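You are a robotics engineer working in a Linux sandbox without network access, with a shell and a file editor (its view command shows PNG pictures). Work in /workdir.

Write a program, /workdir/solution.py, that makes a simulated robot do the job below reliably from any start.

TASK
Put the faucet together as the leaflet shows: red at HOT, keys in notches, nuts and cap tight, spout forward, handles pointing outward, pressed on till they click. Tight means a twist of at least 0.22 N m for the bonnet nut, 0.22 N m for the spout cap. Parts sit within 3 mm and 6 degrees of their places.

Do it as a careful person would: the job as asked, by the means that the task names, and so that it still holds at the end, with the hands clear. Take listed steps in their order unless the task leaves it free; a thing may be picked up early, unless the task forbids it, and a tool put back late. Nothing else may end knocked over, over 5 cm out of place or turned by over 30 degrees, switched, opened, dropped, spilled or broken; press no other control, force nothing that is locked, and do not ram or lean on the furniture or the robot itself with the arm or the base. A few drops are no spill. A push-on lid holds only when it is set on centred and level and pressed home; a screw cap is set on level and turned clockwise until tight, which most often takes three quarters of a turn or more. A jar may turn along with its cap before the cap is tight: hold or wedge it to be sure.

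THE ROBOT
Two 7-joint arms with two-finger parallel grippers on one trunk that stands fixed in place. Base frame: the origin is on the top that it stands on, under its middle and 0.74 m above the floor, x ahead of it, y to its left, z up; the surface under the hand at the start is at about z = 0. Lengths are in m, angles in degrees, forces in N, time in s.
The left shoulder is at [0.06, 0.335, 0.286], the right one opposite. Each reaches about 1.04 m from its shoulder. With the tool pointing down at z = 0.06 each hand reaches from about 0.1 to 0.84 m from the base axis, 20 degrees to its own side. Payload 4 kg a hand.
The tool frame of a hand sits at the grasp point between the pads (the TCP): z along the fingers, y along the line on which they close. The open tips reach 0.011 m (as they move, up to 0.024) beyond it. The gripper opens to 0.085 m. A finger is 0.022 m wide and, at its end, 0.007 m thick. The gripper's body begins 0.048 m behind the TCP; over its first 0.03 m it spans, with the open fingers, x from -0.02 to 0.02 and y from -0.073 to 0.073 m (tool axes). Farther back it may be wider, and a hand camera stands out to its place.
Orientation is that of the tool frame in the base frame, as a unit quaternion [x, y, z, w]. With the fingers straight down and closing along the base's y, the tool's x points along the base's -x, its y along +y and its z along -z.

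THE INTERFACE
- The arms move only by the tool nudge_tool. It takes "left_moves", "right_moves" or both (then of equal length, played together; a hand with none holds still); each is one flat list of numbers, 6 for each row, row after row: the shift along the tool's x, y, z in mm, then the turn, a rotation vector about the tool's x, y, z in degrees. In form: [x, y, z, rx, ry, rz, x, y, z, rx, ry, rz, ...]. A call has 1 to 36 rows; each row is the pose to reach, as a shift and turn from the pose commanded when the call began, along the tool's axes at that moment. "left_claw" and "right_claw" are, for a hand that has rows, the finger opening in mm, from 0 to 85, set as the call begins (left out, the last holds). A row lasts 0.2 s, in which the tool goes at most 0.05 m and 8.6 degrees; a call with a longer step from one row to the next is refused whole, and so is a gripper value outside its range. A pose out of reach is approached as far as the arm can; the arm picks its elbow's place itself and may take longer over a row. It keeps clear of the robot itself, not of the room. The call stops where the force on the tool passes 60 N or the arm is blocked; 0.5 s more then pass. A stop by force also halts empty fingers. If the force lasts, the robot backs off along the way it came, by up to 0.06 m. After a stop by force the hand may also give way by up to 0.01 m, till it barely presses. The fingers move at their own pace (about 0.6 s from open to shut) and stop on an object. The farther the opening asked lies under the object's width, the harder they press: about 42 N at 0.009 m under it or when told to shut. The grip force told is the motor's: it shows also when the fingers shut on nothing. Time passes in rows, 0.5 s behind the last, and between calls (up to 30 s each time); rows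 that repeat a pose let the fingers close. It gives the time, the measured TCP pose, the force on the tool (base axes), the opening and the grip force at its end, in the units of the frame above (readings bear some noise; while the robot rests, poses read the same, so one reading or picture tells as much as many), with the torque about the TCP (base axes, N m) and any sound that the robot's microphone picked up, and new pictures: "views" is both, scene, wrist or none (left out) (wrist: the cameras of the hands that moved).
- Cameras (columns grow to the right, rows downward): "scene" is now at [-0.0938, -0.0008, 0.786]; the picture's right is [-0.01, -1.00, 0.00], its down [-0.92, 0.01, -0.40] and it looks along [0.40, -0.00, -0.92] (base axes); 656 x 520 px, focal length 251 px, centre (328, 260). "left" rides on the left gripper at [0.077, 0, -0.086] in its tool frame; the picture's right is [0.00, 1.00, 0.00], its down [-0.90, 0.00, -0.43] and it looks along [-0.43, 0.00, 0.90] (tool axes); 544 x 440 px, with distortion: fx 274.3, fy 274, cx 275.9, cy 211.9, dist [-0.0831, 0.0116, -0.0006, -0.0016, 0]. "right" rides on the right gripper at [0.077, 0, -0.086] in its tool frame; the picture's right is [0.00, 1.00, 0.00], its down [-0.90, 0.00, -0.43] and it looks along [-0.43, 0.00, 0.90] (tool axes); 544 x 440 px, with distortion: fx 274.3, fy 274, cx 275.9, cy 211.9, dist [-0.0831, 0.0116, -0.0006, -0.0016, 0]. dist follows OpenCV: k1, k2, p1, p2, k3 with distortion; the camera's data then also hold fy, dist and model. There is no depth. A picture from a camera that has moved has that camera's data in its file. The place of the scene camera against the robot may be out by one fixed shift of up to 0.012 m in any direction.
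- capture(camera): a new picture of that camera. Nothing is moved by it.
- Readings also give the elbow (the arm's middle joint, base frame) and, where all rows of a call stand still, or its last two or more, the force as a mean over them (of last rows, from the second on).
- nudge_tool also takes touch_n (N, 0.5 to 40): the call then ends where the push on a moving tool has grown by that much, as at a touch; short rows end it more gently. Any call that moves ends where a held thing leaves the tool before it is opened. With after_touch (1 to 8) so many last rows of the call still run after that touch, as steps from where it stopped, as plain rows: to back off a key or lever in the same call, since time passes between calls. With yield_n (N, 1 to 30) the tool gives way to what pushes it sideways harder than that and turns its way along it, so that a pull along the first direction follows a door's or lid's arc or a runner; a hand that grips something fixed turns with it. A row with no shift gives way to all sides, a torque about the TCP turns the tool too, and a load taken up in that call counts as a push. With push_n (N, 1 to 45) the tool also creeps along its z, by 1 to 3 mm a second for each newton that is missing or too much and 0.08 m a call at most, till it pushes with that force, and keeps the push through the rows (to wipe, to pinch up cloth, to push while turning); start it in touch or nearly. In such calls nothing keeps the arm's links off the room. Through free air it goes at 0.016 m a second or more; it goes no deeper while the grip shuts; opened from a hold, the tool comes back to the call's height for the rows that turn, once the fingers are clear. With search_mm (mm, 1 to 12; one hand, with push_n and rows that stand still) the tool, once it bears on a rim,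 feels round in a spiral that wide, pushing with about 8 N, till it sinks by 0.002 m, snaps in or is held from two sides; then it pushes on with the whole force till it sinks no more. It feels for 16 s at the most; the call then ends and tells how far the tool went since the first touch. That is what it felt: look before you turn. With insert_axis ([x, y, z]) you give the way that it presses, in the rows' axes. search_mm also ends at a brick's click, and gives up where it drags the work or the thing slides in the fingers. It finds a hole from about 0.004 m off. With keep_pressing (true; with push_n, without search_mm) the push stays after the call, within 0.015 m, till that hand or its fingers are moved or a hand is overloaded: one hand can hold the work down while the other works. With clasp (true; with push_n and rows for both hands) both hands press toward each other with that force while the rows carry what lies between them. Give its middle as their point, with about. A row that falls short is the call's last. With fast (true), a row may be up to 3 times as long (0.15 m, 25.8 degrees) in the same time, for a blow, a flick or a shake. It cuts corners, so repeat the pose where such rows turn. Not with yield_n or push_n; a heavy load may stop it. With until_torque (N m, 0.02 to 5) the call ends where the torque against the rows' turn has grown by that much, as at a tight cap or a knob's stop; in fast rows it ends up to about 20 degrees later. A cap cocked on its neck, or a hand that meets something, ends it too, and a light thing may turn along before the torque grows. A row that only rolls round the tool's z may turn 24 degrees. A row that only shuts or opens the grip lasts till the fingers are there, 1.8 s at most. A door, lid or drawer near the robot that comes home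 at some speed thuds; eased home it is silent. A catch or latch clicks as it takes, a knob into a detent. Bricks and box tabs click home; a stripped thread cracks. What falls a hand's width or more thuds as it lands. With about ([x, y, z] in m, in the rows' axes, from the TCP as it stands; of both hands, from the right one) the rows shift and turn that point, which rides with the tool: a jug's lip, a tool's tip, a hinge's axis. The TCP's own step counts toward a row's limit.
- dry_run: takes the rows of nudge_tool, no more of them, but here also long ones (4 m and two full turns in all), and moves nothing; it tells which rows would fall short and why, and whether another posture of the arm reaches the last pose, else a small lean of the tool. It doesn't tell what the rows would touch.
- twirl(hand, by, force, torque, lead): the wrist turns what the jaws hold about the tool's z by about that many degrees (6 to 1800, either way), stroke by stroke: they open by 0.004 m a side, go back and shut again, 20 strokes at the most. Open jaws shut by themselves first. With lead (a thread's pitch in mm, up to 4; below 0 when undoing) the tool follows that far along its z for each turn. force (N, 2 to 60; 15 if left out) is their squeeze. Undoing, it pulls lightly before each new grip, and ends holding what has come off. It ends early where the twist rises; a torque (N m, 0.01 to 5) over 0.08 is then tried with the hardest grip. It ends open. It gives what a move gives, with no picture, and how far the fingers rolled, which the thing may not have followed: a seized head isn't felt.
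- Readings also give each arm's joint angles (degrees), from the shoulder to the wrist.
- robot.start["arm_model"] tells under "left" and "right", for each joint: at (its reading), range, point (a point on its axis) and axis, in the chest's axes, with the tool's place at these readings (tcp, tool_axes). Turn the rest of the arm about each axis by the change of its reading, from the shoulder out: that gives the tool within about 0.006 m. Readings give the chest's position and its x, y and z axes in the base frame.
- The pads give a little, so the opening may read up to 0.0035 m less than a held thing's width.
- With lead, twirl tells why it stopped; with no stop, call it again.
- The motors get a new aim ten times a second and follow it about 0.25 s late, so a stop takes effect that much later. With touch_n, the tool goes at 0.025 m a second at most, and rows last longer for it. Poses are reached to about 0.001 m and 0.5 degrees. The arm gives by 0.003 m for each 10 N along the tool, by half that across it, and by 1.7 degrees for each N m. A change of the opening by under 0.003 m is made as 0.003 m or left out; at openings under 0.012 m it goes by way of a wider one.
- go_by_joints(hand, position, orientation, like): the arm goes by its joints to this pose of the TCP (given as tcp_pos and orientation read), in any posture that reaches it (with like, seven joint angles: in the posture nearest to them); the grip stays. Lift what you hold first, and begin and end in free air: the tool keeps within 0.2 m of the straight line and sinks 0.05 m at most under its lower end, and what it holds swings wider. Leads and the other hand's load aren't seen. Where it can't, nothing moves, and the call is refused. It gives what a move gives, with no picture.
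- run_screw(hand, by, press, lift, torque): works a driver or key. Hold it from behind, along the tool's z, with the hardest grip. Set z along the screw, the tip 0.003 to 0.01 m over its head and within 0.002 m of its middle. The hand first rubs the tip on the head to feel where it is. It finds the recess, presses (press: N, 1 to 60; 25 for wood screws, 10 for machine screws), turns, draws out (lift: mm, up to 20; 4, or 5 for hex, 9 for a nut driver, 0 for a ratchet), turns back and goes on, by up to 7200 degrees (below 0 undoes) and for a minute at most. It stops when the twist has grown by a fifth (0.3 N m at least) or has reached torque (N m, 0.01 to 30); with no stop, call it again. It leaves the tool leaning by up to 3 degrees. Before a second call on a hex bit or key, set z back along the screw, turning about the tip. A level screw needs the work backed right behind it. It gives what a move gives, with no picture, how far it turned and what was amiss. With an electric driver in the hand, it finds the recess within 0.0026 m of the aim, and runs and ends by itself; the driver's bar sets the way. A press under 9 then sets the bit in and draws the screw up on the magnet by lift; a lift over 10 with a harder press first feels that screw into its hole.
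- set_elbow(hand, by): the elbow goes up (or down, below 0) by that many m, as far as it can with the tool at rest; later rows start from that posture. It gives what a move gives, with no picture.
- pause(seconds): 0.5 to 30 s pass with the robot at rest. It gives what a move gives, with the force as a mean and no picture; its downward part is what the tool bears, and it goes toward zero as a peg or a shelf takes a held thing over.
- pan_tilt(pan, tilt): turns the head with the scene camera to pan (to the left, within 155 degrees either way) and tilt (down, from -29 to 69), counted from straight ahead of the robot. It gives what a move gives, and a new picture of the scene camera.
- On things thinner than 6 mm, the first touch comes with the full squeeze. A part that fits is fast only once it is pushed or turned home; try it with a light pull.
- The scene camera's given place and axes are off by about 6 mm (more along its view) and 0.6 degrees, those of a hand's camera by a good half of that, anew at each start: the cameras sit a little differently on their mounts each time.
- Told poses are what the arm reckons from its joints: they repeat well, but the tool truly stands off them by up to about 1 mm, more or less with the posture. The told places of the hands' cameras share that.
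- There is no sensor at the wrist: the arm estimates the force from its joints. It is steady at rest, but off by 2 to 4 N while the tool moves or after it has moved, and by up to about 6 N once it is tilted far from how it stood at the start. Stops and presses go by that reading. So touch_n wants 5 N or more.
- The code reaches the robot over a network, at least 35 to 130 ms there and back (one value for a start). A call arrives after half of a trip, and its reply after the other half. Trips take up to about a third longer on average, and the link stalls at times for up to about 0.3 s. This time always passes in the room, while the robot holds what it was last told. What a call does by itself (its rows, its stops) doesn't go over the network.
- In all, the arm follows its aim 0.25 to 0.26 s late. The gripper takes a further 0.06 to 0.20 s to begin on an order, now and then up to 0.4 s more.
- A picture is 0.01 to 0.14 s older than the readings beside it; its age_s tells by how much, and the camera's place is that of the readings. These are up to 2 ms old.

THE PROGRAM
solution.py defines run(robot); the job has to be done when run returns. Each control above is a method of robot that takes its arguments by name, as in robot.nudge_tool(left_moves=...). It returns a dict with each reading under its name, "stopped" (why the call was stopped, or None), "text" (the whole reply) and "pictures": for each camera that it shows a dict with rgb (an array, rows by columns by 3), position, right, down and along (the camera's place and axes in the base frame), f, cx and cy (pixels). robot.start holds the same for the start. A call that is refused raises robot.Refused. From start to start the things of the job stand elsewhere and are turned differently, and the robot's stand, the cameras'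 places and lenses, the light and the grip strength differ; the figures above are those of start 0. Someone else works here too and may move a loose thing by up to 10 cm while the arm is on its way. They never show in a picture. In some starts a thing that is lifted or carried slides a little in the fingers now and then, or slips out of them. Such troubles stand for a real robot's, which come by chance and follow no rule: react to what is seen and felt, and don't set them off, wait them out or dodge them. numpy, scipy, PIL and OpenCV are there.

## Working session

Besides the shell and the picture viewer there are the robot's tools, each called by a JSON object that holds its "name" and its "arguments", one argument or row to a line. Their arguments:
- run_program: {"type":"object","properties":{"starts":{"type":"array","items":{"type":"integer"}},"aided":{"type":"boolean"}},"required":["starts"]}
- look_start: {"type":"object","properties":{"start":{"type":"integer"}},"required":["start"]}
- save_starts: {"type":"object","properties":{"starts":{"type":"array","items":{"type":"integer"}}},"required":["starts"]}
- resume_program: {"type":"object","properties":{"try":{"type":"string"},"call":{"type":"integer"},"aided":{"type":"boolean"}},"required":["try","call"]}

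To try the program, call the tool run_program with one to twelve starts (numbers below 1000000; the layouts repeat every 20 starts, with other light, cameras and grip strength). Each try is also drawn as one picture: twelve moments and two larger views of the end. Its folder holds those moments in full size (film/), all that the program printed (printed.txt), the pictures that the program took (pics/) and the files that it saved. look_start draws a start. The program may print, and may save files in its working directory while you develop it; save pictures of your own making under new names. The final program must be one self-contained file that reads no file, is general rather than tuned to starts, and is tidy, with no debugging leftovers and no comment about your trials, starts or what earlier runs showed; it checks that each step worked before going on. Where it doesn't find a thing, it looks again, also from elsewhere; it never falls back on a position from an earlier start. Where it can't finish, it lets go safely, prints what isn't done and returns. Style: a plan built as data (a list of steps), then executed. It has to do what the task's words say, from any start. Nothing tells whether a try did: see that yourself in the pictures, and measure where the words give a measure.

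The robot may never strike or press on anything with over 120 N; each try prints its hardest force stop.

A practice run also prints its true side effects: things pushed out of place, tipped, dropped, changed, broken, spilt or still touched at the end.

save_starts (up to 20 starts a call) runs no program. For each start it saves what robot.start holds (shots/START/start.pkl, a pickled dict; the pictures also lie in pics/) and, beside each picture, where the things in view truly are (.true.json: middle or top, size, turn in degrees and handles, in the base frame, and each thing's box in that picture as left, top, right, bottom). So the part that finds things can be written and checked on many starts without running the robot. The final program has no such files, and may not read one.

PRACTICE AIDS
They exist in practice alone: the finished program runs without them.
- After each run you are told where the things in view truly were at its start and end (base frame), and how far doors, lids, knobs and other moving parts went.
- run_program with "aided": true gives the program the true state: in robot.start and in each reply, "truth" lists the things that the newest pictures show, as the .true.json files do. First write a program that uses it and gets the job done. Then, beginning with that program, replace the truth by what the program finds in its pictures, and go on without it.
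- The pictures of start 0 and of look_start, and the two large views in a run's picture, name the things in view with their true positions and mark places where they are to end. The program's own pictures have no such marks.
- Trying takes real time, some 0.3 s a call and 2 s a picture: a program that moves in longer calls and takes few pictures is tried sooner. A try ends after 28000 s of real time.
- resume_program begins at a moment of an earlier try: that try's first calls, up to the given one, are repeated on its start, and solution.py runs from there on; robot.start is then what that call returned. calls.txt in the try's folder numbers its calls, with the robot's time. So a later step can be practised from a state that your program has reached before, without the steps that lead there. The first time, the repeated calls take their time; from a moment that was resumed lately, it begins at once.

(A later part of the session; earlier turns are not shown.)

```bash
cd /workdir; ls; wc -l src/*.py; ls runs 2>/dev/null | tail -20
```

```text
dev
pics
runs
shots
solution.py
src
start0
   108 src/a_head.py
   200 src/b_shapes.py
   140 src/c_models.py
   158 src/d_view.py
   264 src/e_match.py
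   117 src/f_arm.py
   213 src/g_rig.py
   489 src/h_bench.py
   188 src/i_plan.py
   164 src/j_hands.py
   170 src/k_job.py
  2211 total
021_start318
021_start319
022_start400
022_start402
022_start403
022_start404
022_start406
022_start408
022_start409
022_start410
022_start412
023_start1
023_start11
023_start13
023_start17
023_start3
023_start400
023_start404
023_start406
023_start7
```

View /tmp/o.png

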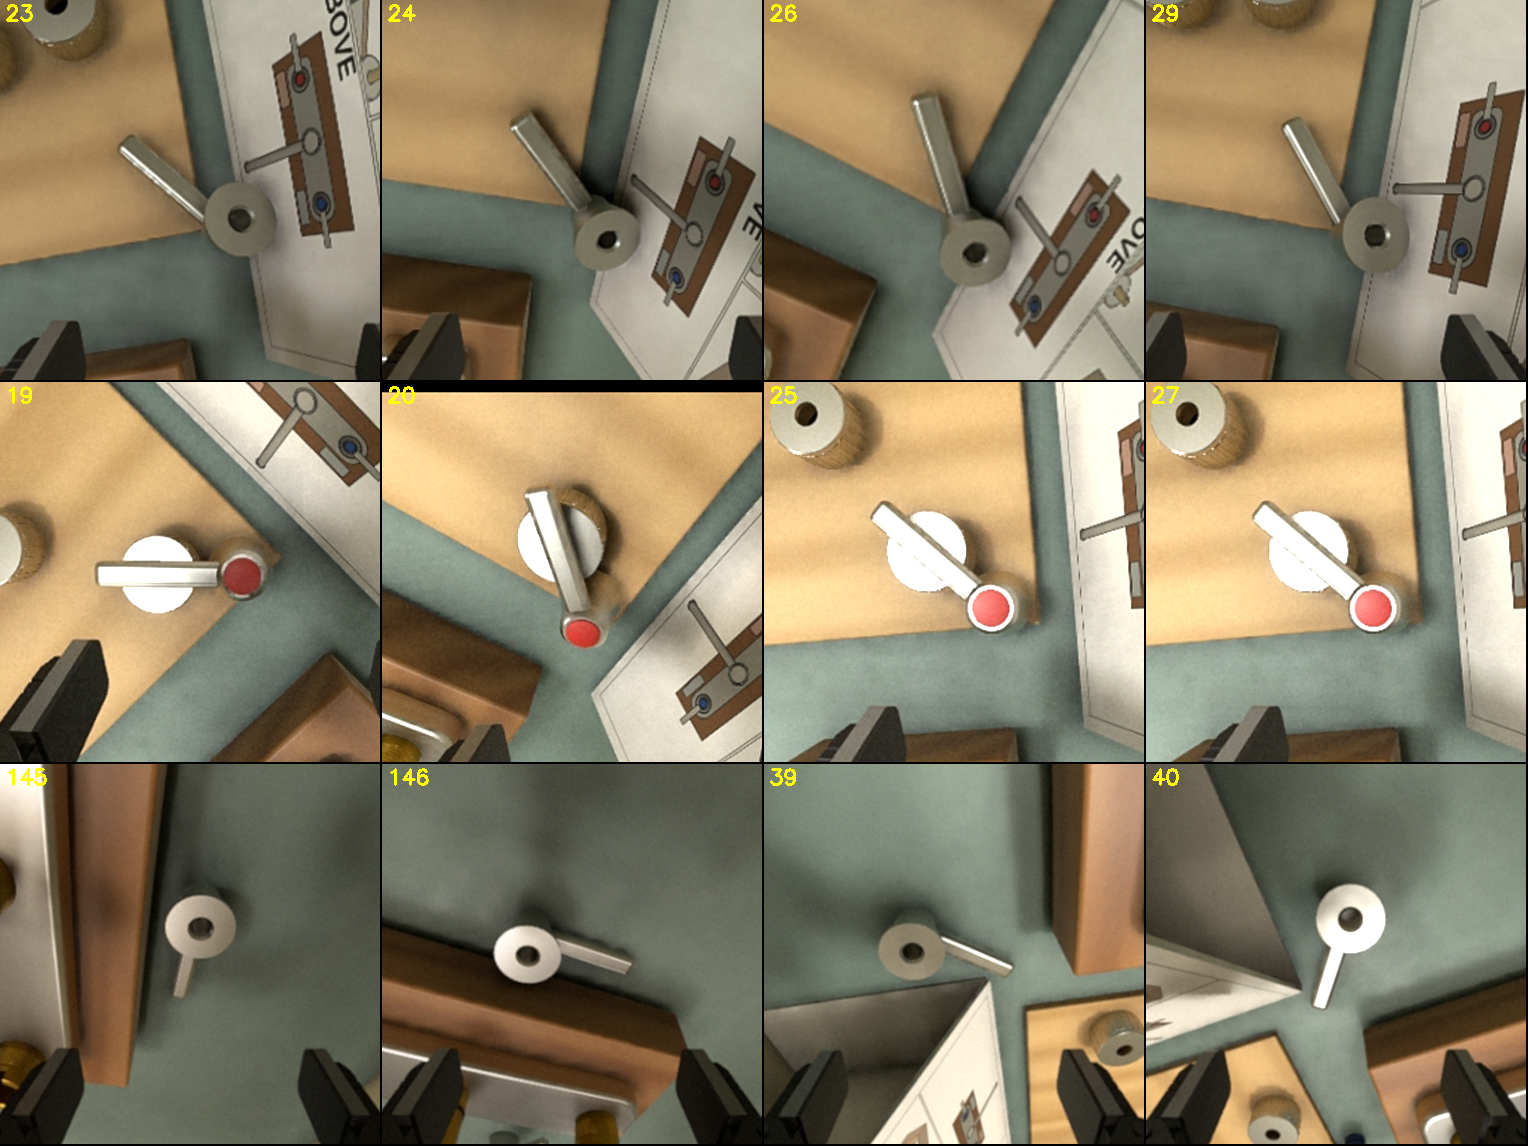

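```bash
cd /workdir; cat src/a_head.py src/b_shapes.py src/c_models.py
```

```text
"""Puts the faucet together as its leaflet shows.

Every thing has a small geometric model. The models are matched to camera pictures to find the things,
and serve as obstacles when grasps and arm paths are planned. PLAN, at the end, lists the steps.

Poses are 4x4 matrices in the base frame, lengths are in metres and angles in degrees; only the
models are written in millimetres.
"""
import itertools
from copy import copy
from dataclasses import dataclass
from functools import cached_property, lru_cache

import cv2
import numpy as np
from scipy.interpolate import PchipInterpolator
from scipy.linalg import block_diag
from scipy.spatial.transform import Rotation

MM = 0.001
X, Y, Z = np.eye(3)
UPRIGHT = np.eye(4)
DOWN = np.diag([-1.0, 1.0, -1.0, 1.0])


class Setback(Exception):
    """Something did not work out, but may at another attempt."""


# ---------------------------------------------------------------- poses

def frame(position=(0, 0, 0), rotation=np.eye(3)):
    pose = np.eye(4)
    pose[:3, :3], pose[:3, 3] = rotation, position
    return pose


def shift(x=0.0, y=0.0, z=0.0):
    return frame((x, y, z))


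def turn(axis, degrees):
    return frame(rotation=cv2.Rodrigues(np.radians(degrees) * np.asarray(axis, float))[0])


def carry(pose, points):
    return points @ pose[:3, :3].T + pose[:3, 3]


def carry_back(pose, points):
    return (points - pose[:3, 3]) @ pose[:3, :3]


def invert(pose):
    return np.linalg.inv(pose)


def displaced(pose, change, pivot=np.zeros(3)):
    """The pose after a shift and a turn (rotation vector, radians) in base axes, about a point of its own."""
    rotation = cv2.Rodrigues(np.array(change[3:], float))[0] @ pose[:3, :3]
    return frame(carry(pose, pivot) + change[:3] - rotation @ pivot, rotation)


def difference(pose, origin, pivot=np.zeros(3)):
    """The change that displaces origin to pose."""
    turned = Rotation.from_matrix(pose[:3, :3] @ origin[:3, :3].T)
    return np.r_[carry(pose, pivot) - carry(origin, pivot), turned.as_rotvec()]


def apart(one, other):
    """Distance and angle between two poses."""
    change = difference(one, other)
    return length(change[:3]), np.degrees(length(change[3:]))


def is_near(one, other):
    """Whether two poses are both known and hardly differ."""
    return one is not None and other is not None and np.all(np.less(apart(one, other), (4 * MM, 10)))


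def length(vectors):
    return np.sqrt(np.einsum('...i,...i', vectors, vectors))


def unit(vectors):
    return vectors / np.maximum(length(vectors), 1e-12)[..., None]


def tilt_of(pose):
    return np.degrees(np.arccos(np.clip(pose[2, 2], -1, 1)))


def yaw_of(pose):
    return np.degrees(np.arctan2(pose[1, 0] - pose[0, 1], pose[0, 0] + pose[1, 1]))


def wrapped(degrees):
    return (degrees + 180) % 360 - 180


def grid(*axes):
    return np.stack(np.meshgrid(*axes, indexing='ij'), -1).reshape(-1, len(axes)).astype(float)


def thinned(rows, count):
    """At most count of the rows, spread over all of them."""
    return rows if len(rows) <= count else rows[np.linspace(0, len(rows) - 1, count).astype(int)]


# ---------------------------------------------------------------- shapes
# A shape has sharp edges (rows of point and tangent) and a skin (rows of point and normal).

def outside(*gaps):
    """Signed distance to a solid, from the signed distances to its bounding faces."""
    worst = np.maximum.reduce(gaps)
    return np.where(worst > 0, np.sqrt(sum(np.maximum(gap, 0) ** 2 for gap in gaps)), worst)


class Block:
    """A box, given by its spans along x, y and z; its edges are rounded by bevel."""

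    def __init__(self, colour, *spans, bevel=0):
        self.colour, self.bevel = colour, bevel * MM
        low, high = np.array(spans, float).T * MM
        self.centre, self.half = (low + high) / 2, (high - low) / 2
        pitch = max(1.2 * MM, self.half.max() / 14)
        ticks = [(np.arange(n) + 0.5) / n * 2 - 1 for n in np.ceil(2 * self.half / pitch).astype(int)]
        edges, skin = [], []
        for i, axis in enumerate(np.eye(3)):
            rows = grid(*[ticks[k] if k == i else [-1, 1] for k in range(3)])
            edges.append(np.c_[self.centre + rows * self.half, np.tile(axis, (len(rows), 1))])
            rows = grid(*[[-1, 1] if k == i else ticks[k] for k in range(3)])
            skin.append(np.c_[self.centre + rows * self.half, rows * axis])
        self.edges, self.skin = np.vstack(edges), np.vstack(skin)

    def distance(self, points):
        return outside(*(np.abs(points - self.centre) - self.half + self.bevel).T) - self.bevel

    def covers(self, points, margin=0.0):
        """Which points are over or under it."""
        return np.all(np.abs(points - self.centre)[:, :2] < self.half[:2] - margin, 1)

    def contour(self, eye):
        """All edges of a sharp box; of a rounded one, those that turn away from the eye."""
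        if not self.bevel:
            return self.edges
        points, tangents = np.hsplit(self.edges, 2)
        outward = np.sign(points - self.centre) * (1 - tangents)
        normals = unit(np.cross(tangents, eye - points))
        normals *= np.sign(np.einsum('ij,ij->i', normals, outward))[:, None]
        return np.c_[points + self.bevel * (normals - outward), tangents][np.all(normals * outward >= 0, 1)]


class Tube:
    """A round shape, swept smoothly through rows of (x, y, z, radius) that share one y."""

    def __init__(self, colour, *rows, bore=0, rims=(0, -1)):
        self.colour, self.bore, self.rows = colour, bore * MM, np.array(rows, float) * MM
        arc = np.r_[0, np.cumsum(length(np.diff(self.rows, axis=0)))]
        pitch = max(1.5 * MM, arc[-1] / 70)
        fine = PchipInterpolator(arc, self.rows)(np.linspace(0, arc[-1], max(3, int(arc[-1] / pitch))))
        centres, radii = fine[:, None, :3], fine[:, None, 3:]
        ahead = unit(np.gradient(centres, axis=0))
        angles = np.linspace(0, 2 * np.pi, 36, endpoint=False)[:, None]
        spokes = np.cos(angles) * np.cross(Y, ahead) + np.sin(angles) * Y
        around = np.cross(ahead, spokes)
        surface = centres + radii * spokes
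        self.mesh = np.concatenate([surface, unit(np.cross(around, np.gradient(surface, axis=0)))], -1)
        edges, skin = [np.empty((0, 6))], [self.mesh[:, ::2].reshape(-1, 6)] * int(arc[-1] > 2 * MM)
        for end in rims:
            outer, normal = radii[end].item(), np.tile(ahead[end] * (-1 if end == 0 else 1), (len(angles), 1))
            edges += [np.c_[centres[end] + r * spokes[end], around[end]] for r in (outer, self.bore) if r]
            skin += [np.c_[centres[end] + r * spokes[end], normal] for r in np.linspace(self.bore, outer, 5)[1:-1]]
        self.edges, self.skin = np.vstack(edges), np.vstack(skin)

    def distance(self, points):
        nearest = np.inf
        for start, end in zip(self.rows, self.rows[1:]):
            span, offsets = length((end - start)[:3]), points - start[:3]
            along = offsets @ (end - start)[:3] / span
            radial = np.sqrt(np.maximum(np.einsum('ij,ij->i', offsets, offsets) - along ** 2, 0))
            side = radial - start[3] - (end - start)[3] * np.clip(along / span, 0, 1)
            if self.bore:
                side = np.maximum(side, self.bore - radial)
            nearest = np.minimum(nearest, outside(side, np.abs(along - span / 2) - span / 2))
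        return nearest

    def contour(self, eye):
        """The rims, and the places where the surface turns away from the eye."""
        facing = np.einsum('ijk,ijk->ij', unit(eye - self.mesh[..., :3]), self.mesh[..., 3:])
        found = []
        for here, there, f0, f1 in ((self.mesh[:-1], self.mesh[1:], facing[:-1], facing[1:]),
                                    (self.mesh, np.roll(self.mesh, 1, 1), facing, np.roll(facing, 1, 1))):
            flips = f0 * f1 < 0
            found.append(here[flips] + (there - here)[flips] * (f0[flips] / (f0 - f1)[flips])[:, None])
        points, normals = np.hsplit(np.vstack(found), 2)
        return np.vstack([self.edges, np.c_[points, unit(np.cross(normals, eye - points))]])


def lathe(colour, *profile, at=(0, 0), **more):
    """An upright Tube through rows of (z, radius)."""
    return Tube(colour, *[(*at, z, radius) for z, radius in profile], **more)


def tip_reach(opening):
    """How far the fingertips are beyond the TCP."""
    return np.sqrt(0.05715 ** 2 - (opening / 2 - 0.0049) ** 2) - 0.0325


class Grasp:
    """A way to hold a thing. The fingertips pass a place by bite and lie off it by aside (mm). The hand is spun about
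    that place's z, pitched about the line on which it closes and rolled about the fingers. Only a final grasp will do
    for fitting the thing."""

    def __init__(self, place, spin, width, pitch=0, bite=0, final=True, penalty=0.0, roll=0, aside=0):
        self.spin, self.width, self.penalty = spin, width * MM, penalty + min(abs(pitch), 45) / 25
        self.tool = (place @ turn(Z, spin) @ DOWN @ turn(Y, pitch) @ turn(Z, roll)
                     @ shift(aside * MM, 0, bite * MM - tip_reach(self.width)))
        self.final = final and self.tool[2, 2] < -0.85


def round_grasps(width, height, pitches, **more):
    """Grasps across a round thing, from all sides."""
    return [Grasp(shift(z=height * MM), spin, width, pitch, **more)
            for spin in range(0, 360, 15) for pitch in pitches]


def end_grasps(height, bite):
    """Grasps of a round thing by its two ends, for when it lies against something."""
    return [grasp for roll in (-90, 90) for aside in (0, -7, 7)
            for grasp in round_grasps(height, height / 2, [90], bite=bite, penalty=2, roll=roll, aside=aside)]


class Thing:
    """A rigid thing: its shapes, the ways to lie and to be held, and its pose (None while unknown)."""

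    def __init__(self, name, shapes, rests=(UPRIGHT,), grasps=(), round_=False, key=None, berth=0.0, set_downs=(),
                 reversible=False):
        self.name, self.shapes, self.grasps, self.colour = name, shapes, grasps, shapes[0].colour
        self.round, self.key, self.berth, self.reversible = round_, key, berth, reversible
        self.skin = np.vstack([shape.skin for shape in shapes])
        self.colours = np.concatenate([[shape.colour] * len(shape.skin) for shape in shapes])
        bare = self.distance(self.skin[:, :3] + 0.3 * MM * self.skin[:, 3:]) > 0
        self.skin, self.colours = self.skin[bare], self.colours[bare]
        self.size = np.ptp(self.skin[:, :3], axis=0)
        self.middle = self.skin[:, :3].min(0) + self.size / 2
        self.reach = length(self.skin[:, :3] - self.middle).max()
        self.rests = [self.grounded(way) for way in rests]
        self.set_downs = [self.grounded(way) for way in set_downs or rests[:2]]
        self.pose, self.fitted, self.screwed = None, False, 0
        self.lost_at, self.stops, self.approaches = None, [], []

    def grounded(self, pose):
        """The pose, raised or lowered so that the thing's lowest point is at height 0."""
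        return shift(z=-carry(pose, self.skin[:, :3])[:, 2].min()) @ pose

    def at(self, pose):
        """A likeness of the thing at another pose."""
        other = copy(self)
        other.pose = pose
        return other

    def attitudes(self):
        """Poses on the ground, with the middle over the origin, that cover all the ways to be turned."""
        for tilt in np.arange(0, 91 if self.reversible else 181, 22.5 if self.round else 30):
            around = np.linspace(0, 360, max(1, round(12 * np.sin(np.radians(tilt)))), endpoint=False)
            for yaw, spin in itertools.product(*((around, [0]) if self.round else (range(0, 360, 30), around))):
                yield self.grounded(turn(Z, yaw) @ turn(Y, tilt) @ turn(Z, spin) @ frame(-self.middle))

    @property
    def centre(self):
        return carry(self.pose, self.middle)

    def distance(self, points):
        """Signed distances of points that are given in the thing's own frame."""
        return np.minimum.reduce([shape.distance(points) for shape in self.shapes])

    def hides(self, points, eye):
        """Which points it hides from the eye, all in its own frame."""
        rays = unit(eye - points)
        closest = np.einsum('ij,ij->i', self.middle - points, rays)
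        miss = length(points + rays * closest[:, None] - self.middle)
        chord = np.sqrt(np.maximum(self.reach ** 2 - miss ** 2, 0))
        gone, last = np.maximum(closest - chord, MM), np.minimum(closest + chord, length(eye - points))
        hidden, active = np.zeros(len(points), bool), np.flatnonzero(gone < last)
        for stride in MM * 1.2 ** np.arange(14):
            if not len(active):
                break
            gaps = self.distance(points[active] + rays[active] * gone[active, None])
            hidden[active] = gaps < -0.3 * MM
            gone[active] += np.maximum(gaps + 0.5 * MM, stride)
            active = active[~hidden[active] & (gone[active] < last[active])]
        return hidden

    def seen_from(self, eye, pose, count=200):
        """The edges (point, tangent), the coloured spots and their colours that show from the eye."""
        eye = carry_back(pose, eye)
        edges = thinned(np.vstack([shape.contour(eye) for shape in self.shapes]), 2 * count)
        rays, normals = unit(eye - self.skin[:, :3]), self.skin[:, 3:]
        facing = np.einsum('ij,ij->i', rays, normals)
        mirrors_ceiling = (2 * facing[:, None] * normals - rays) @ pose[2, :3] > 0.55
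        spots = np.flatnonzero((facing > 0.4) & ((self.colours != 'chrome') | mirrors_ceiling))
        spots = thinned(spots, count)
        shows = ~self.hides(np.vstack([edges[:, :3], self.skin[spots, :3]]), eye)
        edges, spots = edges[shows[:len(edges)]], spots[shows[len(edges):]]
        return (np.c_[carry(pose, edges[:, :3]), edges[:, 3:] @ pose[:3, :3].T],
                carry(pose, self.skin[spots, :3]), self.colours[spots])


# ---------------------------------------------------------------- the things of the job
# A part's origin is the middle of its foot; keys, levers and the spout's tube lie along its x.
# The body's x points away from the user and its y toward HOT.

SEAT_Y = 101.6


def o_ring(colour, height, radius):
    """The two edges of a thin seal round a part."""
    return lathe(colour, (height - 0.9, radius), (height + 0.9, radius))


def cartridge(colour):
    shapes = [lathe(colour, (0, 9.7), (35.3, 9.7)), lathe('brass', (35.3, 4.8), (60.3, 4.8)), o_ring(colour, 8.4, 9.7)]
    key = Thing('key', [Block('white', (9, 13.6), (-1.9, 1.9), (19, 32.5))])
    grasps = (round_grasps(10, 42, [0]) + round_grasps(10, 43, [-20, 20]) + round_grasps(10, 44.5, [-45, -35, 35, 45])
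              + round_grasps(19.5, 8, [-90, -70, 70, 90], bite=4)
              + round_grasps(10, 47, [-90, -70, 70, 90], bite=4, penalty=0.5) + end_grasps(60.3, 3))
    for grasp in grasps:
        grasp.penalty += 0.4 * (1 - grasp.tool[0, 0])
    return Thing(f'{colour} cartridge', shapes, [UPRIGHT, turn(Y, -90)], grasps, True, key, berth=0.002)


def nut():
    shapes = [lathe('chrome', (0, 19.7), (20, 19.6), bore=15.6, rims=(0,)),
              lathe('chrome', (20, 19.6), (24, 19.4), bore=5.9, rims=(-1,)),
              lathe('chrome', (20, 15.6), (21, 15.6), bore=5.9, rims=(0,))]
    grasps = (round_grasps(38.5, 5, [0]) + round_grasps(38.5, 10, [-45, -20, 20, 45], final=False)
              + round_grasps(38.5, 14, [-135, 135, 180]) + round_grasps(38.5, 12, [-90, 90], bite=6)
              + end_grasps(24, 0))
    return Thing('bonnet nut', shapes, [UPRIGHT, turn(Y, 90), turn(Y, 180)], grasps, True)


def diverter():
    shapes = [lathe('pale', (0, 5.8), (1.8, 7.3), (24.2, 7.3)), o_ring('pale', 7.3, 7.3),
              lathe('pale', (24.2, 5.9), (39, 5.9), (40, 5.1), rims=(-1,))]
    grasps = (round_grasps(12, 29.5, [0]) + round_grasps(12, 33, [-20, 20]) + round_grasps(12, 31, [-35, 35])
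              + round_grasps(14.5, 11, [-45, 45], bite=-2.5) + round_grasps(14.5, 12, [-90, 90], bite=4)
              + round_grasps(14.5, 3, [-110, -90, -70, 70, 90, 110], bite=2, penalty=1.5)
              + round_grasps(12, 36, [-90, -70, 70, 90], bite=2, penalty=1.5) + end_grasps(40, 2))
    return Thing('diverter', shapes, [UPRIGHT, turn(Y, 90)], grasps, True)


def ring():
    grasps = (round_grasps(44, 1.7, [0]) + round_grasps(44, 4.5, [-15, 15], penalty=1)
              + round_grasps(44, 3.9, [-90, -50, 50, 90], bite=4) + end_grasps(7.7, -8))
    shapes = [lathe('dark', (0, 21.9), (7.7, 21.9), bore=14.6)]
    return Thing('bearing ring', shapes, [UPRIGHT, turn(Y, 90)], grasps, True, set_downs=[UPRIGHT, turn(Y, 40)],
                 reversible=True)


def spout():
    path = [(19, 24.4), (40, 31.3), (70, 44.4), (120, 70.8), (148, 84.6), (169, 87.3), (182, 79.3), (188.5, 47)]
    shapes = [lathe('chrome', (0, 20.7), (49.5, 20.7), bore=14),
              Tube('chrome', *[(x, 0, z, 9.5) for x, z in path], rims=(-1,))]
    rolls = [(0, 12)] + [(side * roll, bite) for roll, bite in ((20, 11), (45, 9), (50, 4), (62, 6), (90, 7))
                         for side in (1, -1)]
    grasps = [Grasp(shift(x * MM, 0, z * MM) @ turn((0.9, 0, 0.435), roll), spin, 19, pitch, bite, final=x == 70,
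                    penalty=abs(roll) / 25 + (spin == 0) + abs(x - 70) / 8)
              for x, z in ((70, 44.4), (52, 36.2), (92, 55.6)) for spin in (0, 180) for roll, bite in rolls
              for pitch in range(-40, 41, 20) if x > 60 or abs(pitch) < 30]
    on_nozzle, on_side = turn(Y, 14), [turn(X, side * 90) @ turn(Z, -side * 3.4) for side in (1, -1)]
    tipping = [on_nozzle, turn(X, 10) @ on_nozzle, turn(X, -10) @ on_nozzle, *on_side]
    return Thing('spout', shapes, [UPRIGHT, on_nozzle, *on_side], grasps, set_downs=tipping)


def cap():
    shapes = [lathe('chrome', (0, 20), (25, 20), bore=14.3, rims=(0,)), lathe('chrome', (25, 20), (30.4, 17)),
              lathe('chrome', (30.4, 17), (33.2, 8), (34, 0.1), rims=())]
    grasps = (round_grasps(39.5, 8, [0]) + round_grasps(39.5, 10, [-45, -20, 20, 45], final=False)
              + round_grasps(39.5, 16, [-135, 135, 180]) + round_grasps(39.5, 13, [-90, 90], bite=6)
              + end_grasps(34, 6))
    return Thing('spout cap', shapes, [UPRIGHT, turn(Y, 90), turn(Y, 180)], grasps, True)


def handle(colour):
    shapes = [lathe('chrome', (0, 18.6), (33.4, 10.5), bore=5.4), lathe(colour, (33.4, 8.8), (34.5, 8.8), rims=(-1,)),
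              Block('chrome', (8, 71.8), (-6.5, 6.5), (22.6, 31.3), bevel=3.3)]
    grasps = [Grasp(shift(x * MM, 0, 27 * MM), spin, 12.7, pitch, 8, penalty=(x - 29) / 20 + (spin == 0) / 2)
              for x, lean in ((29, 20), (45, 40), (60, 40)) for spin in (0, 180) for pitch in range(-lean, 41, 20)]
    round_tip = [(55, 4), (75, 4), (95, 4), (115, 4), (133, -3), (146, -1), (160, 1.5), (180, 4), (200, 1.5)]
    grasps += [Grasp(shift(x * MM, 0, 27 * MM) @ turn(Y, angle), spin, 12.7, bite=bite, penalty=2.8 - bite / 4)
               for x in (35, 55) for angle, bite in round_tip if x > 50 or angle > 150 for spin in (0, 180)]
    grasps += [grasp for grasp in round_grasps(35.5, 8, [-90, 90], bite=3, penalty=2) if grasp.tool[0, 2] > -0.6]
    grasps += [Grasp(shift(x * MM, 0, 27 * MM) @ turn(Z, angle) @ turn(Y, 90), spin, 8.7, bite=4, aside=aside,
                     penalty=abs(aside) / 4)
               for x in (35, 58) for angle in range(-110, 111, 20) if x > 50 or abs(angle) > 60
               for spin in (90, 270) for aside in (0, -6, 6)[:3 if x > 50 else 1]]
    on_side, lever_up = [turn(X, side * 101) @ turn(Z, -side * 6) for side in (1, -1)], turn(Y, -102)
    tipping = [UPRIGHT, turn(Y, -25), turn(X, 28), turn(X, -28), *on_side, lever_up]
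    return Thing(f'{colour} handle', shapes, [UPRIGHT, *on_side, turn(Y, 177), lever_up], grasps, set_downs=tipping)


def socket(y, heights, radius, bore=0):
    """Something on the body that a part goes into or over."""
    return Thing('socket', [lathe('brass', *[(z, radius) for z in heights], at=(0, y), bore=bore, rims=(-1,))])


POST = socket(0, (72, 142), 13.1, 8.7)
HOT_SEAT, COLD_SEAT = (socket(y, (72, 97.2), 14.5, 10.7) for y in (SEAT_Y, -SEAT_Y))
HOT_STEM, COLD_STEM = (socket(y, (112, 132.3), 4.8) for y in (SEAT_Y, -SEAT_Y))


def body():
    shapes = [Block('brown', (-60, 60), (-150, 150), (0, 52), bevel=3),
              Block('chrome', (-26.2, 26.2), (-131, 131), (45, 72), bevel=4)]
    shapes += [Block('white', (-56.1, -33.7), (y - 30.3, y + 30.3), (52.2, 52.4)) for y in (SEAT_Y, -SEAT_Y)]
    return Thing('faucet body', shapes + POST.shapes + HOT_SEAT.shapes + COLD_SEAT.shapes)


def board():
    shapes = [Block('wood', (-144.5, 144.5), (-149.5, 149.5), (0, 9)),
              lathe('wood', (9, 12.8), (41, 12.8), at=(109.7, 115.2), rims=(-1,)),
              lathe('wood', (9, 16), (60.5, 16), at=(-76, 115.2), bore=12.2, rims=(-1,))]
    return Thing('board', shapes)


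def leaflet():
    shapes = [Block('white', (0, 3), (-210, 210), (8, 305)), Block('white', (0, 3), (-20, 20), (0, 8))]
    return Thing('leaflet', shapes, [turn(Y, 30)], berth=0.004)


def easel():
    """The foot of the stand that the leaflet leans on."""
    return Thing('easel', [Block('dark', (15, 193), (-210, 210), (0, 20))])


def open_fingers():
    """The pale faces that the wide open fingers turn to their hand's camera, in the tool frame."""
    spans = (-49.25, -44.2), (44.2, 49.25)
    return Thing('fingers', [Block('pale', (10.9, 11), span, (-26.8, 7.25)) for span in spans])


def robot_stand():
    shapes = [lathe('white', (0, 50), (340, 54), at=(60, y)) for y in (335, -335)]
    shapes += [lathe('dark', (0, 49), (50, 49)), Block('dark', (-50, 73), (-34, 34), (50, 92)),
               Tube('dark', (0, 0, 60, 24), (-160, 0, 760, 28)), Block('dark', (-210, -50), (-80, 80), (720, 880))]
    return Thing('robot', shapes, berth=0.004)
```

```bash
cd /workdir; cat src/i_plan.py src/j_hands.py
```

```text
# ---------------------------------------------------------------- choosing grasps

APPROACH = 0.05  # from how far back the open fingers come in


@dataclass
class Stance:
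    """How an arm holds a part at a pose: its tool pose there, the way to lift, the postures before and after."""
    cost: float
    tool: np.ndarray
    opening: float
    lift: np.ndarray
    backed_off: np.ndarray
    lifted: np.ndarray


@dataclass
class Move:
    """One carrying of a part, from where it is to the target pose."""
    arm: Arm
    grasp: Grasp
    pick: Stance
    place: Stance
    target: np.ndarray
    final: bool

    @property
    def cost(self):
        return self.grasp.penalty + self.pick.cost + self.place.cost + effort(self.pick.lifted, self.place.lifted) / 8


class Planner:
    """Finds the moves that take one part to its place, by way of the table where one grasp will not do."""

    def __init__(self, bench, part):
        self.bench, self.rig, self.part = bench, bench.rig, part
        self.stances, self.rises, self.least_gap = {}, {}, 0.8 * MM

    def rise(self, pose):
        """How far the part has to be lifted from a pose to be clear of what is round it."""
        key = np.round(carry(pose, np.array([0 * Z, Z])), 3).tobytes() if self.part.round else pose.tobytes()
        if key not in self.rises:
            rises = np.arange(0.03, 0.125, 0.005)
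            balls = placed(np.array([shift(z=rise) @ pose for rise in rises]), load_balls(self.part, UPRIGHT))
            gaps = np.minimum(self.bench.room.gaps(balls, [self.part]).min(1), TRAVEL_GAP + MM)
            self.rises[key] = rises[np.argmax(gaps >= gaps.max() - MM / 2)]
        return self.rises[key]

    def stance(self, arm, grasp, pose):
        tool = pose @ grasp.tool
        key = arm, grasp.width, (np.round(tool, 4) + 0.0).tobytes()
        if key not in self.stances:
            self.stances[key] = self.find_stance(arm, grasp, tool, pose) if tool[2, 2] < -0.35 else None
        return self.stances[key]

    def find_stance(self, arm, grasp, tool, pose):
        def gap(opening, way, shares):
            tools = np.array([frame(share * way) @ tool for share in shares])
            return self.bench.room.gaps(placed(tools, np.vstack([hand_balls(opening), WRIST_BALLS])), [self.part]).min()

        back, lean = -APPROACH * tool[:3, 2], tilt_of(tool @ DOWN)
        lifts = [self.rise(pose) * Z] + [1.5 * back + 0.01 * Z] * (pose is self.part.pose)
        up = next((way for way in lifts if gap(grasp.width, way, (0, 0.25, 0.5, 0.75, 1)) > self.least_gap), None)
        if up is None or self.staleness(tool) > 5:
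            return None
        for spare in (0.024, 0.014, 0.008):
            opening = grasp.width + spare
            tightest = gap(opening, back, (0, 0.25, 0.6))
            if opening <= WIDE_OPEN and tightest > self.least_gap and gap(opening, back, [1]) > 5 * MM:
                break
        else:
            return None
        for twist in TWISTS:
            postures = (arm.posture(frame(way) @ tool, twist) for way in (0 * Z, back, up))
            joints = np.array(list(itertools.takewhile(lambda row: row is not None, postures)))
            if len(joints) < 3 or np.ptp(joints, axis=0).max() > 45:
                continue
            if self.bench.room.gaps(arm.link_balls(joints)).min() > 8 * MM:
                to_limits = np.min(np.minimum(joints - JOINT_RANGES[:, 0], JOINT_RANGES[:, 1] - joints))
                beside = self.rig.clearance(arm, joints[:1], opening, [self.part], False, False, False).min()
                cost = (12 * MM / max(beside + MM, MM) + max(1 - tightest / (3 * MM), 0) + 0.024 / spare
                        + abs(twist) / 40 + 3 / (to_limits + 3) + lean / 50 + (lean / 50) ** 4 + self.staleness(tool)
                        + 3 * (up is not lifts[0]))
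                return Stance(cost, tool, opening, up, *joints[1:])
        return None

    def staleness(self, tool):
        """A penalty for being like the earlier approaches to the part, which have not settled the matter."""
        unlike = np.array([apart(tool @ flip, earlier) for earlier in self.part.approaches
                           for flip in (UPRIGHT, turn(Z, 180))]).reshape(-1, 2) / (0.015, 30)
        return 3 * np.exp(-length(unlike) ** 2).sum()

    def moves(self, source, targets, final=False):
        """The moves from the source pose to one of the targets, the best first."""
        found = []
        for arm, grasp in itertools.product(self.rig.arms, self.part.grasps):
            pick = (grasp.final or not final) and self.stance(arm, grasp, source)
            for target in targets if pick else ():
                lying = self.part.round and abs(target[2, 2]) < 0.9
                for pose in [target @ turn(Z, half - grasp.spin) for half in (0, 180)] if lying else [target]:
                    place = self.stance(arm, grasp, pose)
                    found += [Move(arm, grasp, pick, place, pose, final)] if place else []
        return sorted(found, key=lambda move: move.cost)

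    def free_spots(self, near):
        """Places on the table with room for the part and a hand, the handiest first."""
        spots = grid(*[np.arange(low, high, 0.03) for low, high in zip(*WORK_AREA)], [0])
        radius = min(self.part.reach, 0.05)
        spots = spots[self.bench.on_table(spots, radius + 0.06)]
        gaps = self.bench.room.gaps(np.c_[spots + 0.005 * Z, np.full(len(spots), radius + 0.01)], [self.part], False)
        spans = np.array([length((spots - arm.shoulder)[:, :2]) for arm in self.rig.arms])
        costs = length(spots - near) + 2 * np.maximum(np.abs(spans - 0.46).max(0) - 0.14, 0) - 6 * gaps
        chosen = []
        for i in np.argsort(costs):
            if gaps[i] > 0.012 and len(chosen) < 7 and all(length(spots[i] - other) > 0.08 for other in chosen):
                chosen.append(spots[i])
        return chosen

    def table_poses(self, spot, way):
        """The part set down on a spot in one way, turned in all directions that there is room for and that
        have not been tried."""
        way = frame(-carry(way, self.part.middle) * (1, 1, 0)) @ way
        poses = np.array([frame(spot) @ turn(Z, yaw) @ way for yaw in range(0, 360, 30)])
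        balls = placed(poses, load_balls(self.part, UPRIGHT))
        return [pose for pose in poses[self.bench.room.gaps(balls, [self.part], table=False).min(1) > 0.012]
                if all(apart(pose, earlier)[0] > 0.02 or apart(pose, earlier)[1] > 20 for earlier in self.part.stops)]

    def first_move(self, source, goal, spots, stops, ways):
        """The first move toward the goal with so many stops on the spots, each more upright than the last; or None."""
        if not stops:
            spins = range(0, 360, 15) if self.part.round and self.part.key is None else [0]
            return next(iter(self.moves(source, [goal @ turn(Z, spin) for spin in spins], True)), None)
        for spot, way in itertools.product(spots, ways):
            better = [other for other in ways if tilt_of(other) < tilt_of(way) - 20]
            if (stops > 1) != (tilt_of(way) > 45):
                continue
            tried = set()
            for move in self.moves(source, self.table_poses(spot, way)):
                settled = self.bench.at_rest(self.part, move.target)
                key = np.round(settled[:3, 2 if self.part.round and stops > 1 else 0], 1).tobytes()
                if key not in tried and self.first_move(settled, goal, [spot], stops - 1, better):
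                    return move
                tried.add(key)
        return None

    def next_move(self, goal, direct=True):
        """The next move toward the goal: with the fewest stops, and with room to spare if there is one.
        Where no whole way can be foreseen, any move to a free spot; None if no hand can get at the part."""
        source, here = self.part.pose, self.part.centre * (1, 1, 0)
        spots = self.free_spots((here + goal[:3, 3] * (1, 1, 0)) / 2) + [here]
        for self.least_gap in (0.8 * MM, -1.5 * MM):
            self.stances = {}
            for stops in range(1 - direct, 3):
                move = self.first_move(source, goal, spots, stops, self.part.set_downs)
                if move:
                    return move
        return self.move_aside(spots)

    def move_aside(self, spots):
        """A move that leaves the part on one of the spots, as upright as can be; or None."""
        as_it_lies = self.part.grounded(frame(rotation=self.part.pose[:3, :3]))
        for way, spot in itertools.product([*self.part.set_downs, as_it_lies], spots):
            for move in self.moves(self.part.pose, self.table_poses(spot, way)):
                return move
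        return None

    def hold(self, grasps):
        """The best arm, grasp and stance for working on the part where it is."""
        options = [(arm, grasp, stance) for arm in self.rig.arms for grasp in grasps
                   if (stance := self.stance(arm, grasp, self.part.pose))]
        if not options:
            raise Setback(f'no hand can get at the {self.part.name}')
        return min(options, key=lambda o: o[1].penalty + o[2].cost + effort(o[0].joints, o[2].backed_off) / 4)

    def way_down(self, arm):
        """A pose on the table for the part that the arm holds, and the stance for it."""
        grasp = Grasp(UPRIGHT, 0, arm.opening / MM)
        grasp.tool = invert(arm.first_grip)
        spins = [turn(Z, spin) for spin in (range(0, 360, 30) if self.part.round else [0])]
        ways = [*self.part.set_downs, self.part.grounded(frame(rotation=(arm.tool @ arm.grip)[:3, :3]))]
        for way, spot in itertools.product(ways, self.free_spots(arm.tool[:3, 3] * (1, 1, 0))):
            options = [(pose @ spin, stance) for pose in self.table_poses(spot, way) for spin in spins
                       if (stance := self.stance(arm, grasp, pose @ spin))]
            if options:
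                return min(options, key=lambda option: option[1].cost + effort(arm.joints, option[1].lifted) / 4)
        raise Setback(f'no place to put the {self.part.name} down')


# ---------------------------------------------------------------- handling parts

TOUCH = 6  # newtons
TIGHT = 0.4  # newton metres
LEAD = 1.5  # the threads' pitch in mm
SEATED = 4 * MM  # how much too high a seated part may seem to be
SEARCH = [0 * X] + [carry(turn(Z, first + angle), radius * MM * X)
                    for radius, first in ((1.3, 0), (2.5, 30)) for angle in (0, 180, 60, 240, 120, 300)]
KEY_SEARCH = (0, 4, -4, 8, -8, 13, -13)


class Hands:
    """Picks parts up, sets them down and works on them. Whatever goes wrong, the hand ends in free air."""

    def __init__(self, bench):
        self.bench, self.rig = bench, bench.rig

    def reach_for(self, part, arm, grasp, stance, opening=None):
        """Brings the fingers to the part, after a last look at it."""
        part.approaches.append(stance.tool)
        self.rig.set_fingers(arm, stance.opening if opening is None else opening)
        self.rig.travel(arm, stance.backed_off)
        self.bench.confirm(part, self.rig.snap(arm))
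        tool = part.pose @ grasp.tool
        self.rig.slide(arm, tool @ shift(z=-0.9 * APPROACH))
        self.rig.slide(arm, tool, 4 * MM, touch_n=TOUCH + 1)
        if apart(arm.tool, tool)[0] > 7 * MM:
            self.back_off(arm)
            raise Setback(f'the {arm.name} hand met something on its way to the {part.name}')

    def back_off(self, arm, opening=None):
        if opening is not None:
            self.rig.set_fingers(arm, opening)
        self.rig.slide(arm, arm.aim @ shift(z=-APPROACH), 10 * MM)

    def close_on(self, part, arm, grasp, stance):
        self.reach_for(part, arm, grasp, stance)
        self.rig.set_fingers(arm, 0)
        if not -3.5 * MM < arm.opening - grasp.width < 4.5 * MM:
            self.back_off(arm, stance.opening)
            raise Setback(f'the fingers missed the {part.name}')

    def pick_up(self, part, move):
        arm = move.arm
        self.close_on(part, arm, move.grasp, move.pick)
        arm.grip = arm.first_grip = invert(arm.tool) @ part.pose
        arm.load, part.pose, part.fitted, part.screwed = part, None, False, 0
        if self.rig.slide(arm, frame(move.pick.lift) @ arm.aim, 5 * MM, touch_n=15)['stopped']:
            self.let_go(arm, move.pick)
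            raise Setback(f'the {part.name} did not come along')

    def let_go(self, arm, stance):
        arm.load.pose, arm.load = arm.tool @ arm.grip, None
        self.back_off(arm, stance.opening)

    def check_hold(self, arm):
        """Makes sure that the load is still between the fingers."""
        if arm.opening < 4 * MM:
            part, arm.load = arm.load, None
            part.lost_at = arm.tool @ arm.grip
            self.back_off(arm)
            raise Setback(f'the {part.name} has slipped out of the fingers')

    def look_at_load(self, arm):
        self.check_hold(arm)
        view = self.rig.snap(arm)
        self.bench.check_grip(arm, view)
        return view

    def carry_to(self, arm, pose, stride=0.02, **options):
        """Takes the load straight to a pose."""
        self.rig.slide(arm, pose @ invert(arm.grip), stride, **options)
        self.check_hold(arm)

    def set_down(self, arm, target, stance):
        """Puts the load on the table."""
        part = arm.load
        self.rig.travel(arm, stance.lifted)
        self.look_at_load(arm)
        self.carry_to(arm, shift(z=0.02) @ target)
        self.carry_to(arm, shift(z=-1.5 * MM) @ target, 3 * MM, touch_n=TOUCH)
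        self.let_go(arm, stance)
        part.pose = self.bench.at_rest(part, part.pose)
        part.stops.append(target)

    def lower(self, arm, target, entry):
        """Lowers the load onto the target pose, past a mouth that is entry higher; returns how high it is left."""
        part, levels = arm.load, [(-1.5 * MM, TOUCH)]
        if not part.round and entry > 0.02:
            levels = [(entry - 8 * MM, TOUCH), (entry / 2 - 4 * MM, 2 * TOUCH), (-1.5 * MM, 2 * TOUCH)]
        for level, force in levels:
            self.carry_to(arm, shift(z=level) @ target, 3.5 * MM, touch_n=force)
            if not part.round:
                self.look_at_load(arm)
            height = (arm.tool @ arm.grip - target)[2, 3]
            if height > entry - SEATED:
                break
        return height

    def insert(self, move, socket):
        """Puts the load into or over a socket; where it catches, tries again a little aside or turned."""
        arm, part, place = move.arm, move.arm.load, invert(self.bench.body.pose) @ move.target
        entry, offsets, spins = socket.skin[:, 2].max() - place[2, 3], list(SEARCH), list(KEY_SEARCH)
        self.rig.travel(arm, move.place.lifted)
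        while offsets and spins:
            body_pose = self.bench.locate_socket(socket, arm, self.look_at_load(arm))
            target = frame(offsets[0]) @ body_pose @ place @ turn(Z, spins[0])
            self.carry_to(arm, frame(move.place.lift - 8 * MM * Z) @ target)
            height = self.lower(arm, target, entry)
            if height < SEATED:
                self.let_go(arm, move.place)
                return
            (spins if part.key and height < entry / 2 else offsets).pop(0)
            self.rig.slide(arm, frame(move.place.lift - height * Z) @ arm.aim, 8 * MM)
        raise Setback(f'the {part.name} does not go on')

    def unload(self, arm):
        """Frees a hand of what it may still hold."""
        self.rig.set_fingers(arm, 0)
        if arm.opening < 4 * MM:
            arm.load.lost_at, arm.load = arm.tool @ arm.grip, None
        else:
            self.set_down(arm, *Planner(self.bench, arm.load).way_down(arm))

    def screw(self, part):
        """Turns the part clockwise until it is tight. One that binds too soon is cocked, and is undone again."""
        arm, grasp, stance = Planner(self.bench, part).hold([grasp for grasp in part.grasps if grasp.final])
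        self.reach_for(part, arm, grasp, stance)
        for _ in range(3):
            reply = self.rig.note(self.rig.robot.twirl(hand=arm.name, by=1200, torque=TIGHT, lead=LEAD))
            part.screwed += reply.get('fingers rolled', 0)
            if reply['stopped']:
                break
        binds = 'torque' in (reply['stopped'] or '')
        if binds and part.screwed < 360:
            self.rig.note(self.rig.robot.twirl(hand=arm.name, by=-part.screwed - 90, lead=-LEAD))
            self.rig.set_fingers(arm, stance.opening)
            part.screwed = 0
        self.back_off(arm)
        if not (binds and part.screwed):
            raise Setback(f'the {part.name} does not get tight')

    def press(self, part):
        """Presses on the part's top with shut fingers until it clicks."""
        grasps = [Grasp(shift(z=part.skin[:, 2].max()), spin, 0, bite=-1.5) for spin in range(0, 360, 30)]
        arm, grasp, stance = Planner(self.bench, part).hold(grasps)
        self.reach_for(part, arm, grasp, stance, opening=0)
        for force in (20, 30, 40):
            if 'snap' not in self.rig.sounds:
                self.rig.nudge(arm, [arm.aim] * 10, push_n=force)
        self.back_off(arm)
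        if 'snap' not in self.rig.sounds:
            raise Setback(f'the {part.name} does not click')

    def swivel(self, part, angle):
        """Turns a fitted part about its axis."""
        arm, grasp, stance = Planner(self.bench, part).hold([grasp for grasp in part.grasps if grasp.final])
        self.close_on(part, arm, grasp, stance)
        grip, shares = invert(part.pose) @ arm.aim, np.linspace(0, 1, 3 + int(abs(angle) / 6))[1:]
        self.rig.nudge(arm, [part.pose @ turn(Z, share * angle) @ grip for share in shares], touch_n=20)
        part.pose = arm.tool @ invert(grip)
        self.back_off(arm, stance.opening)
```

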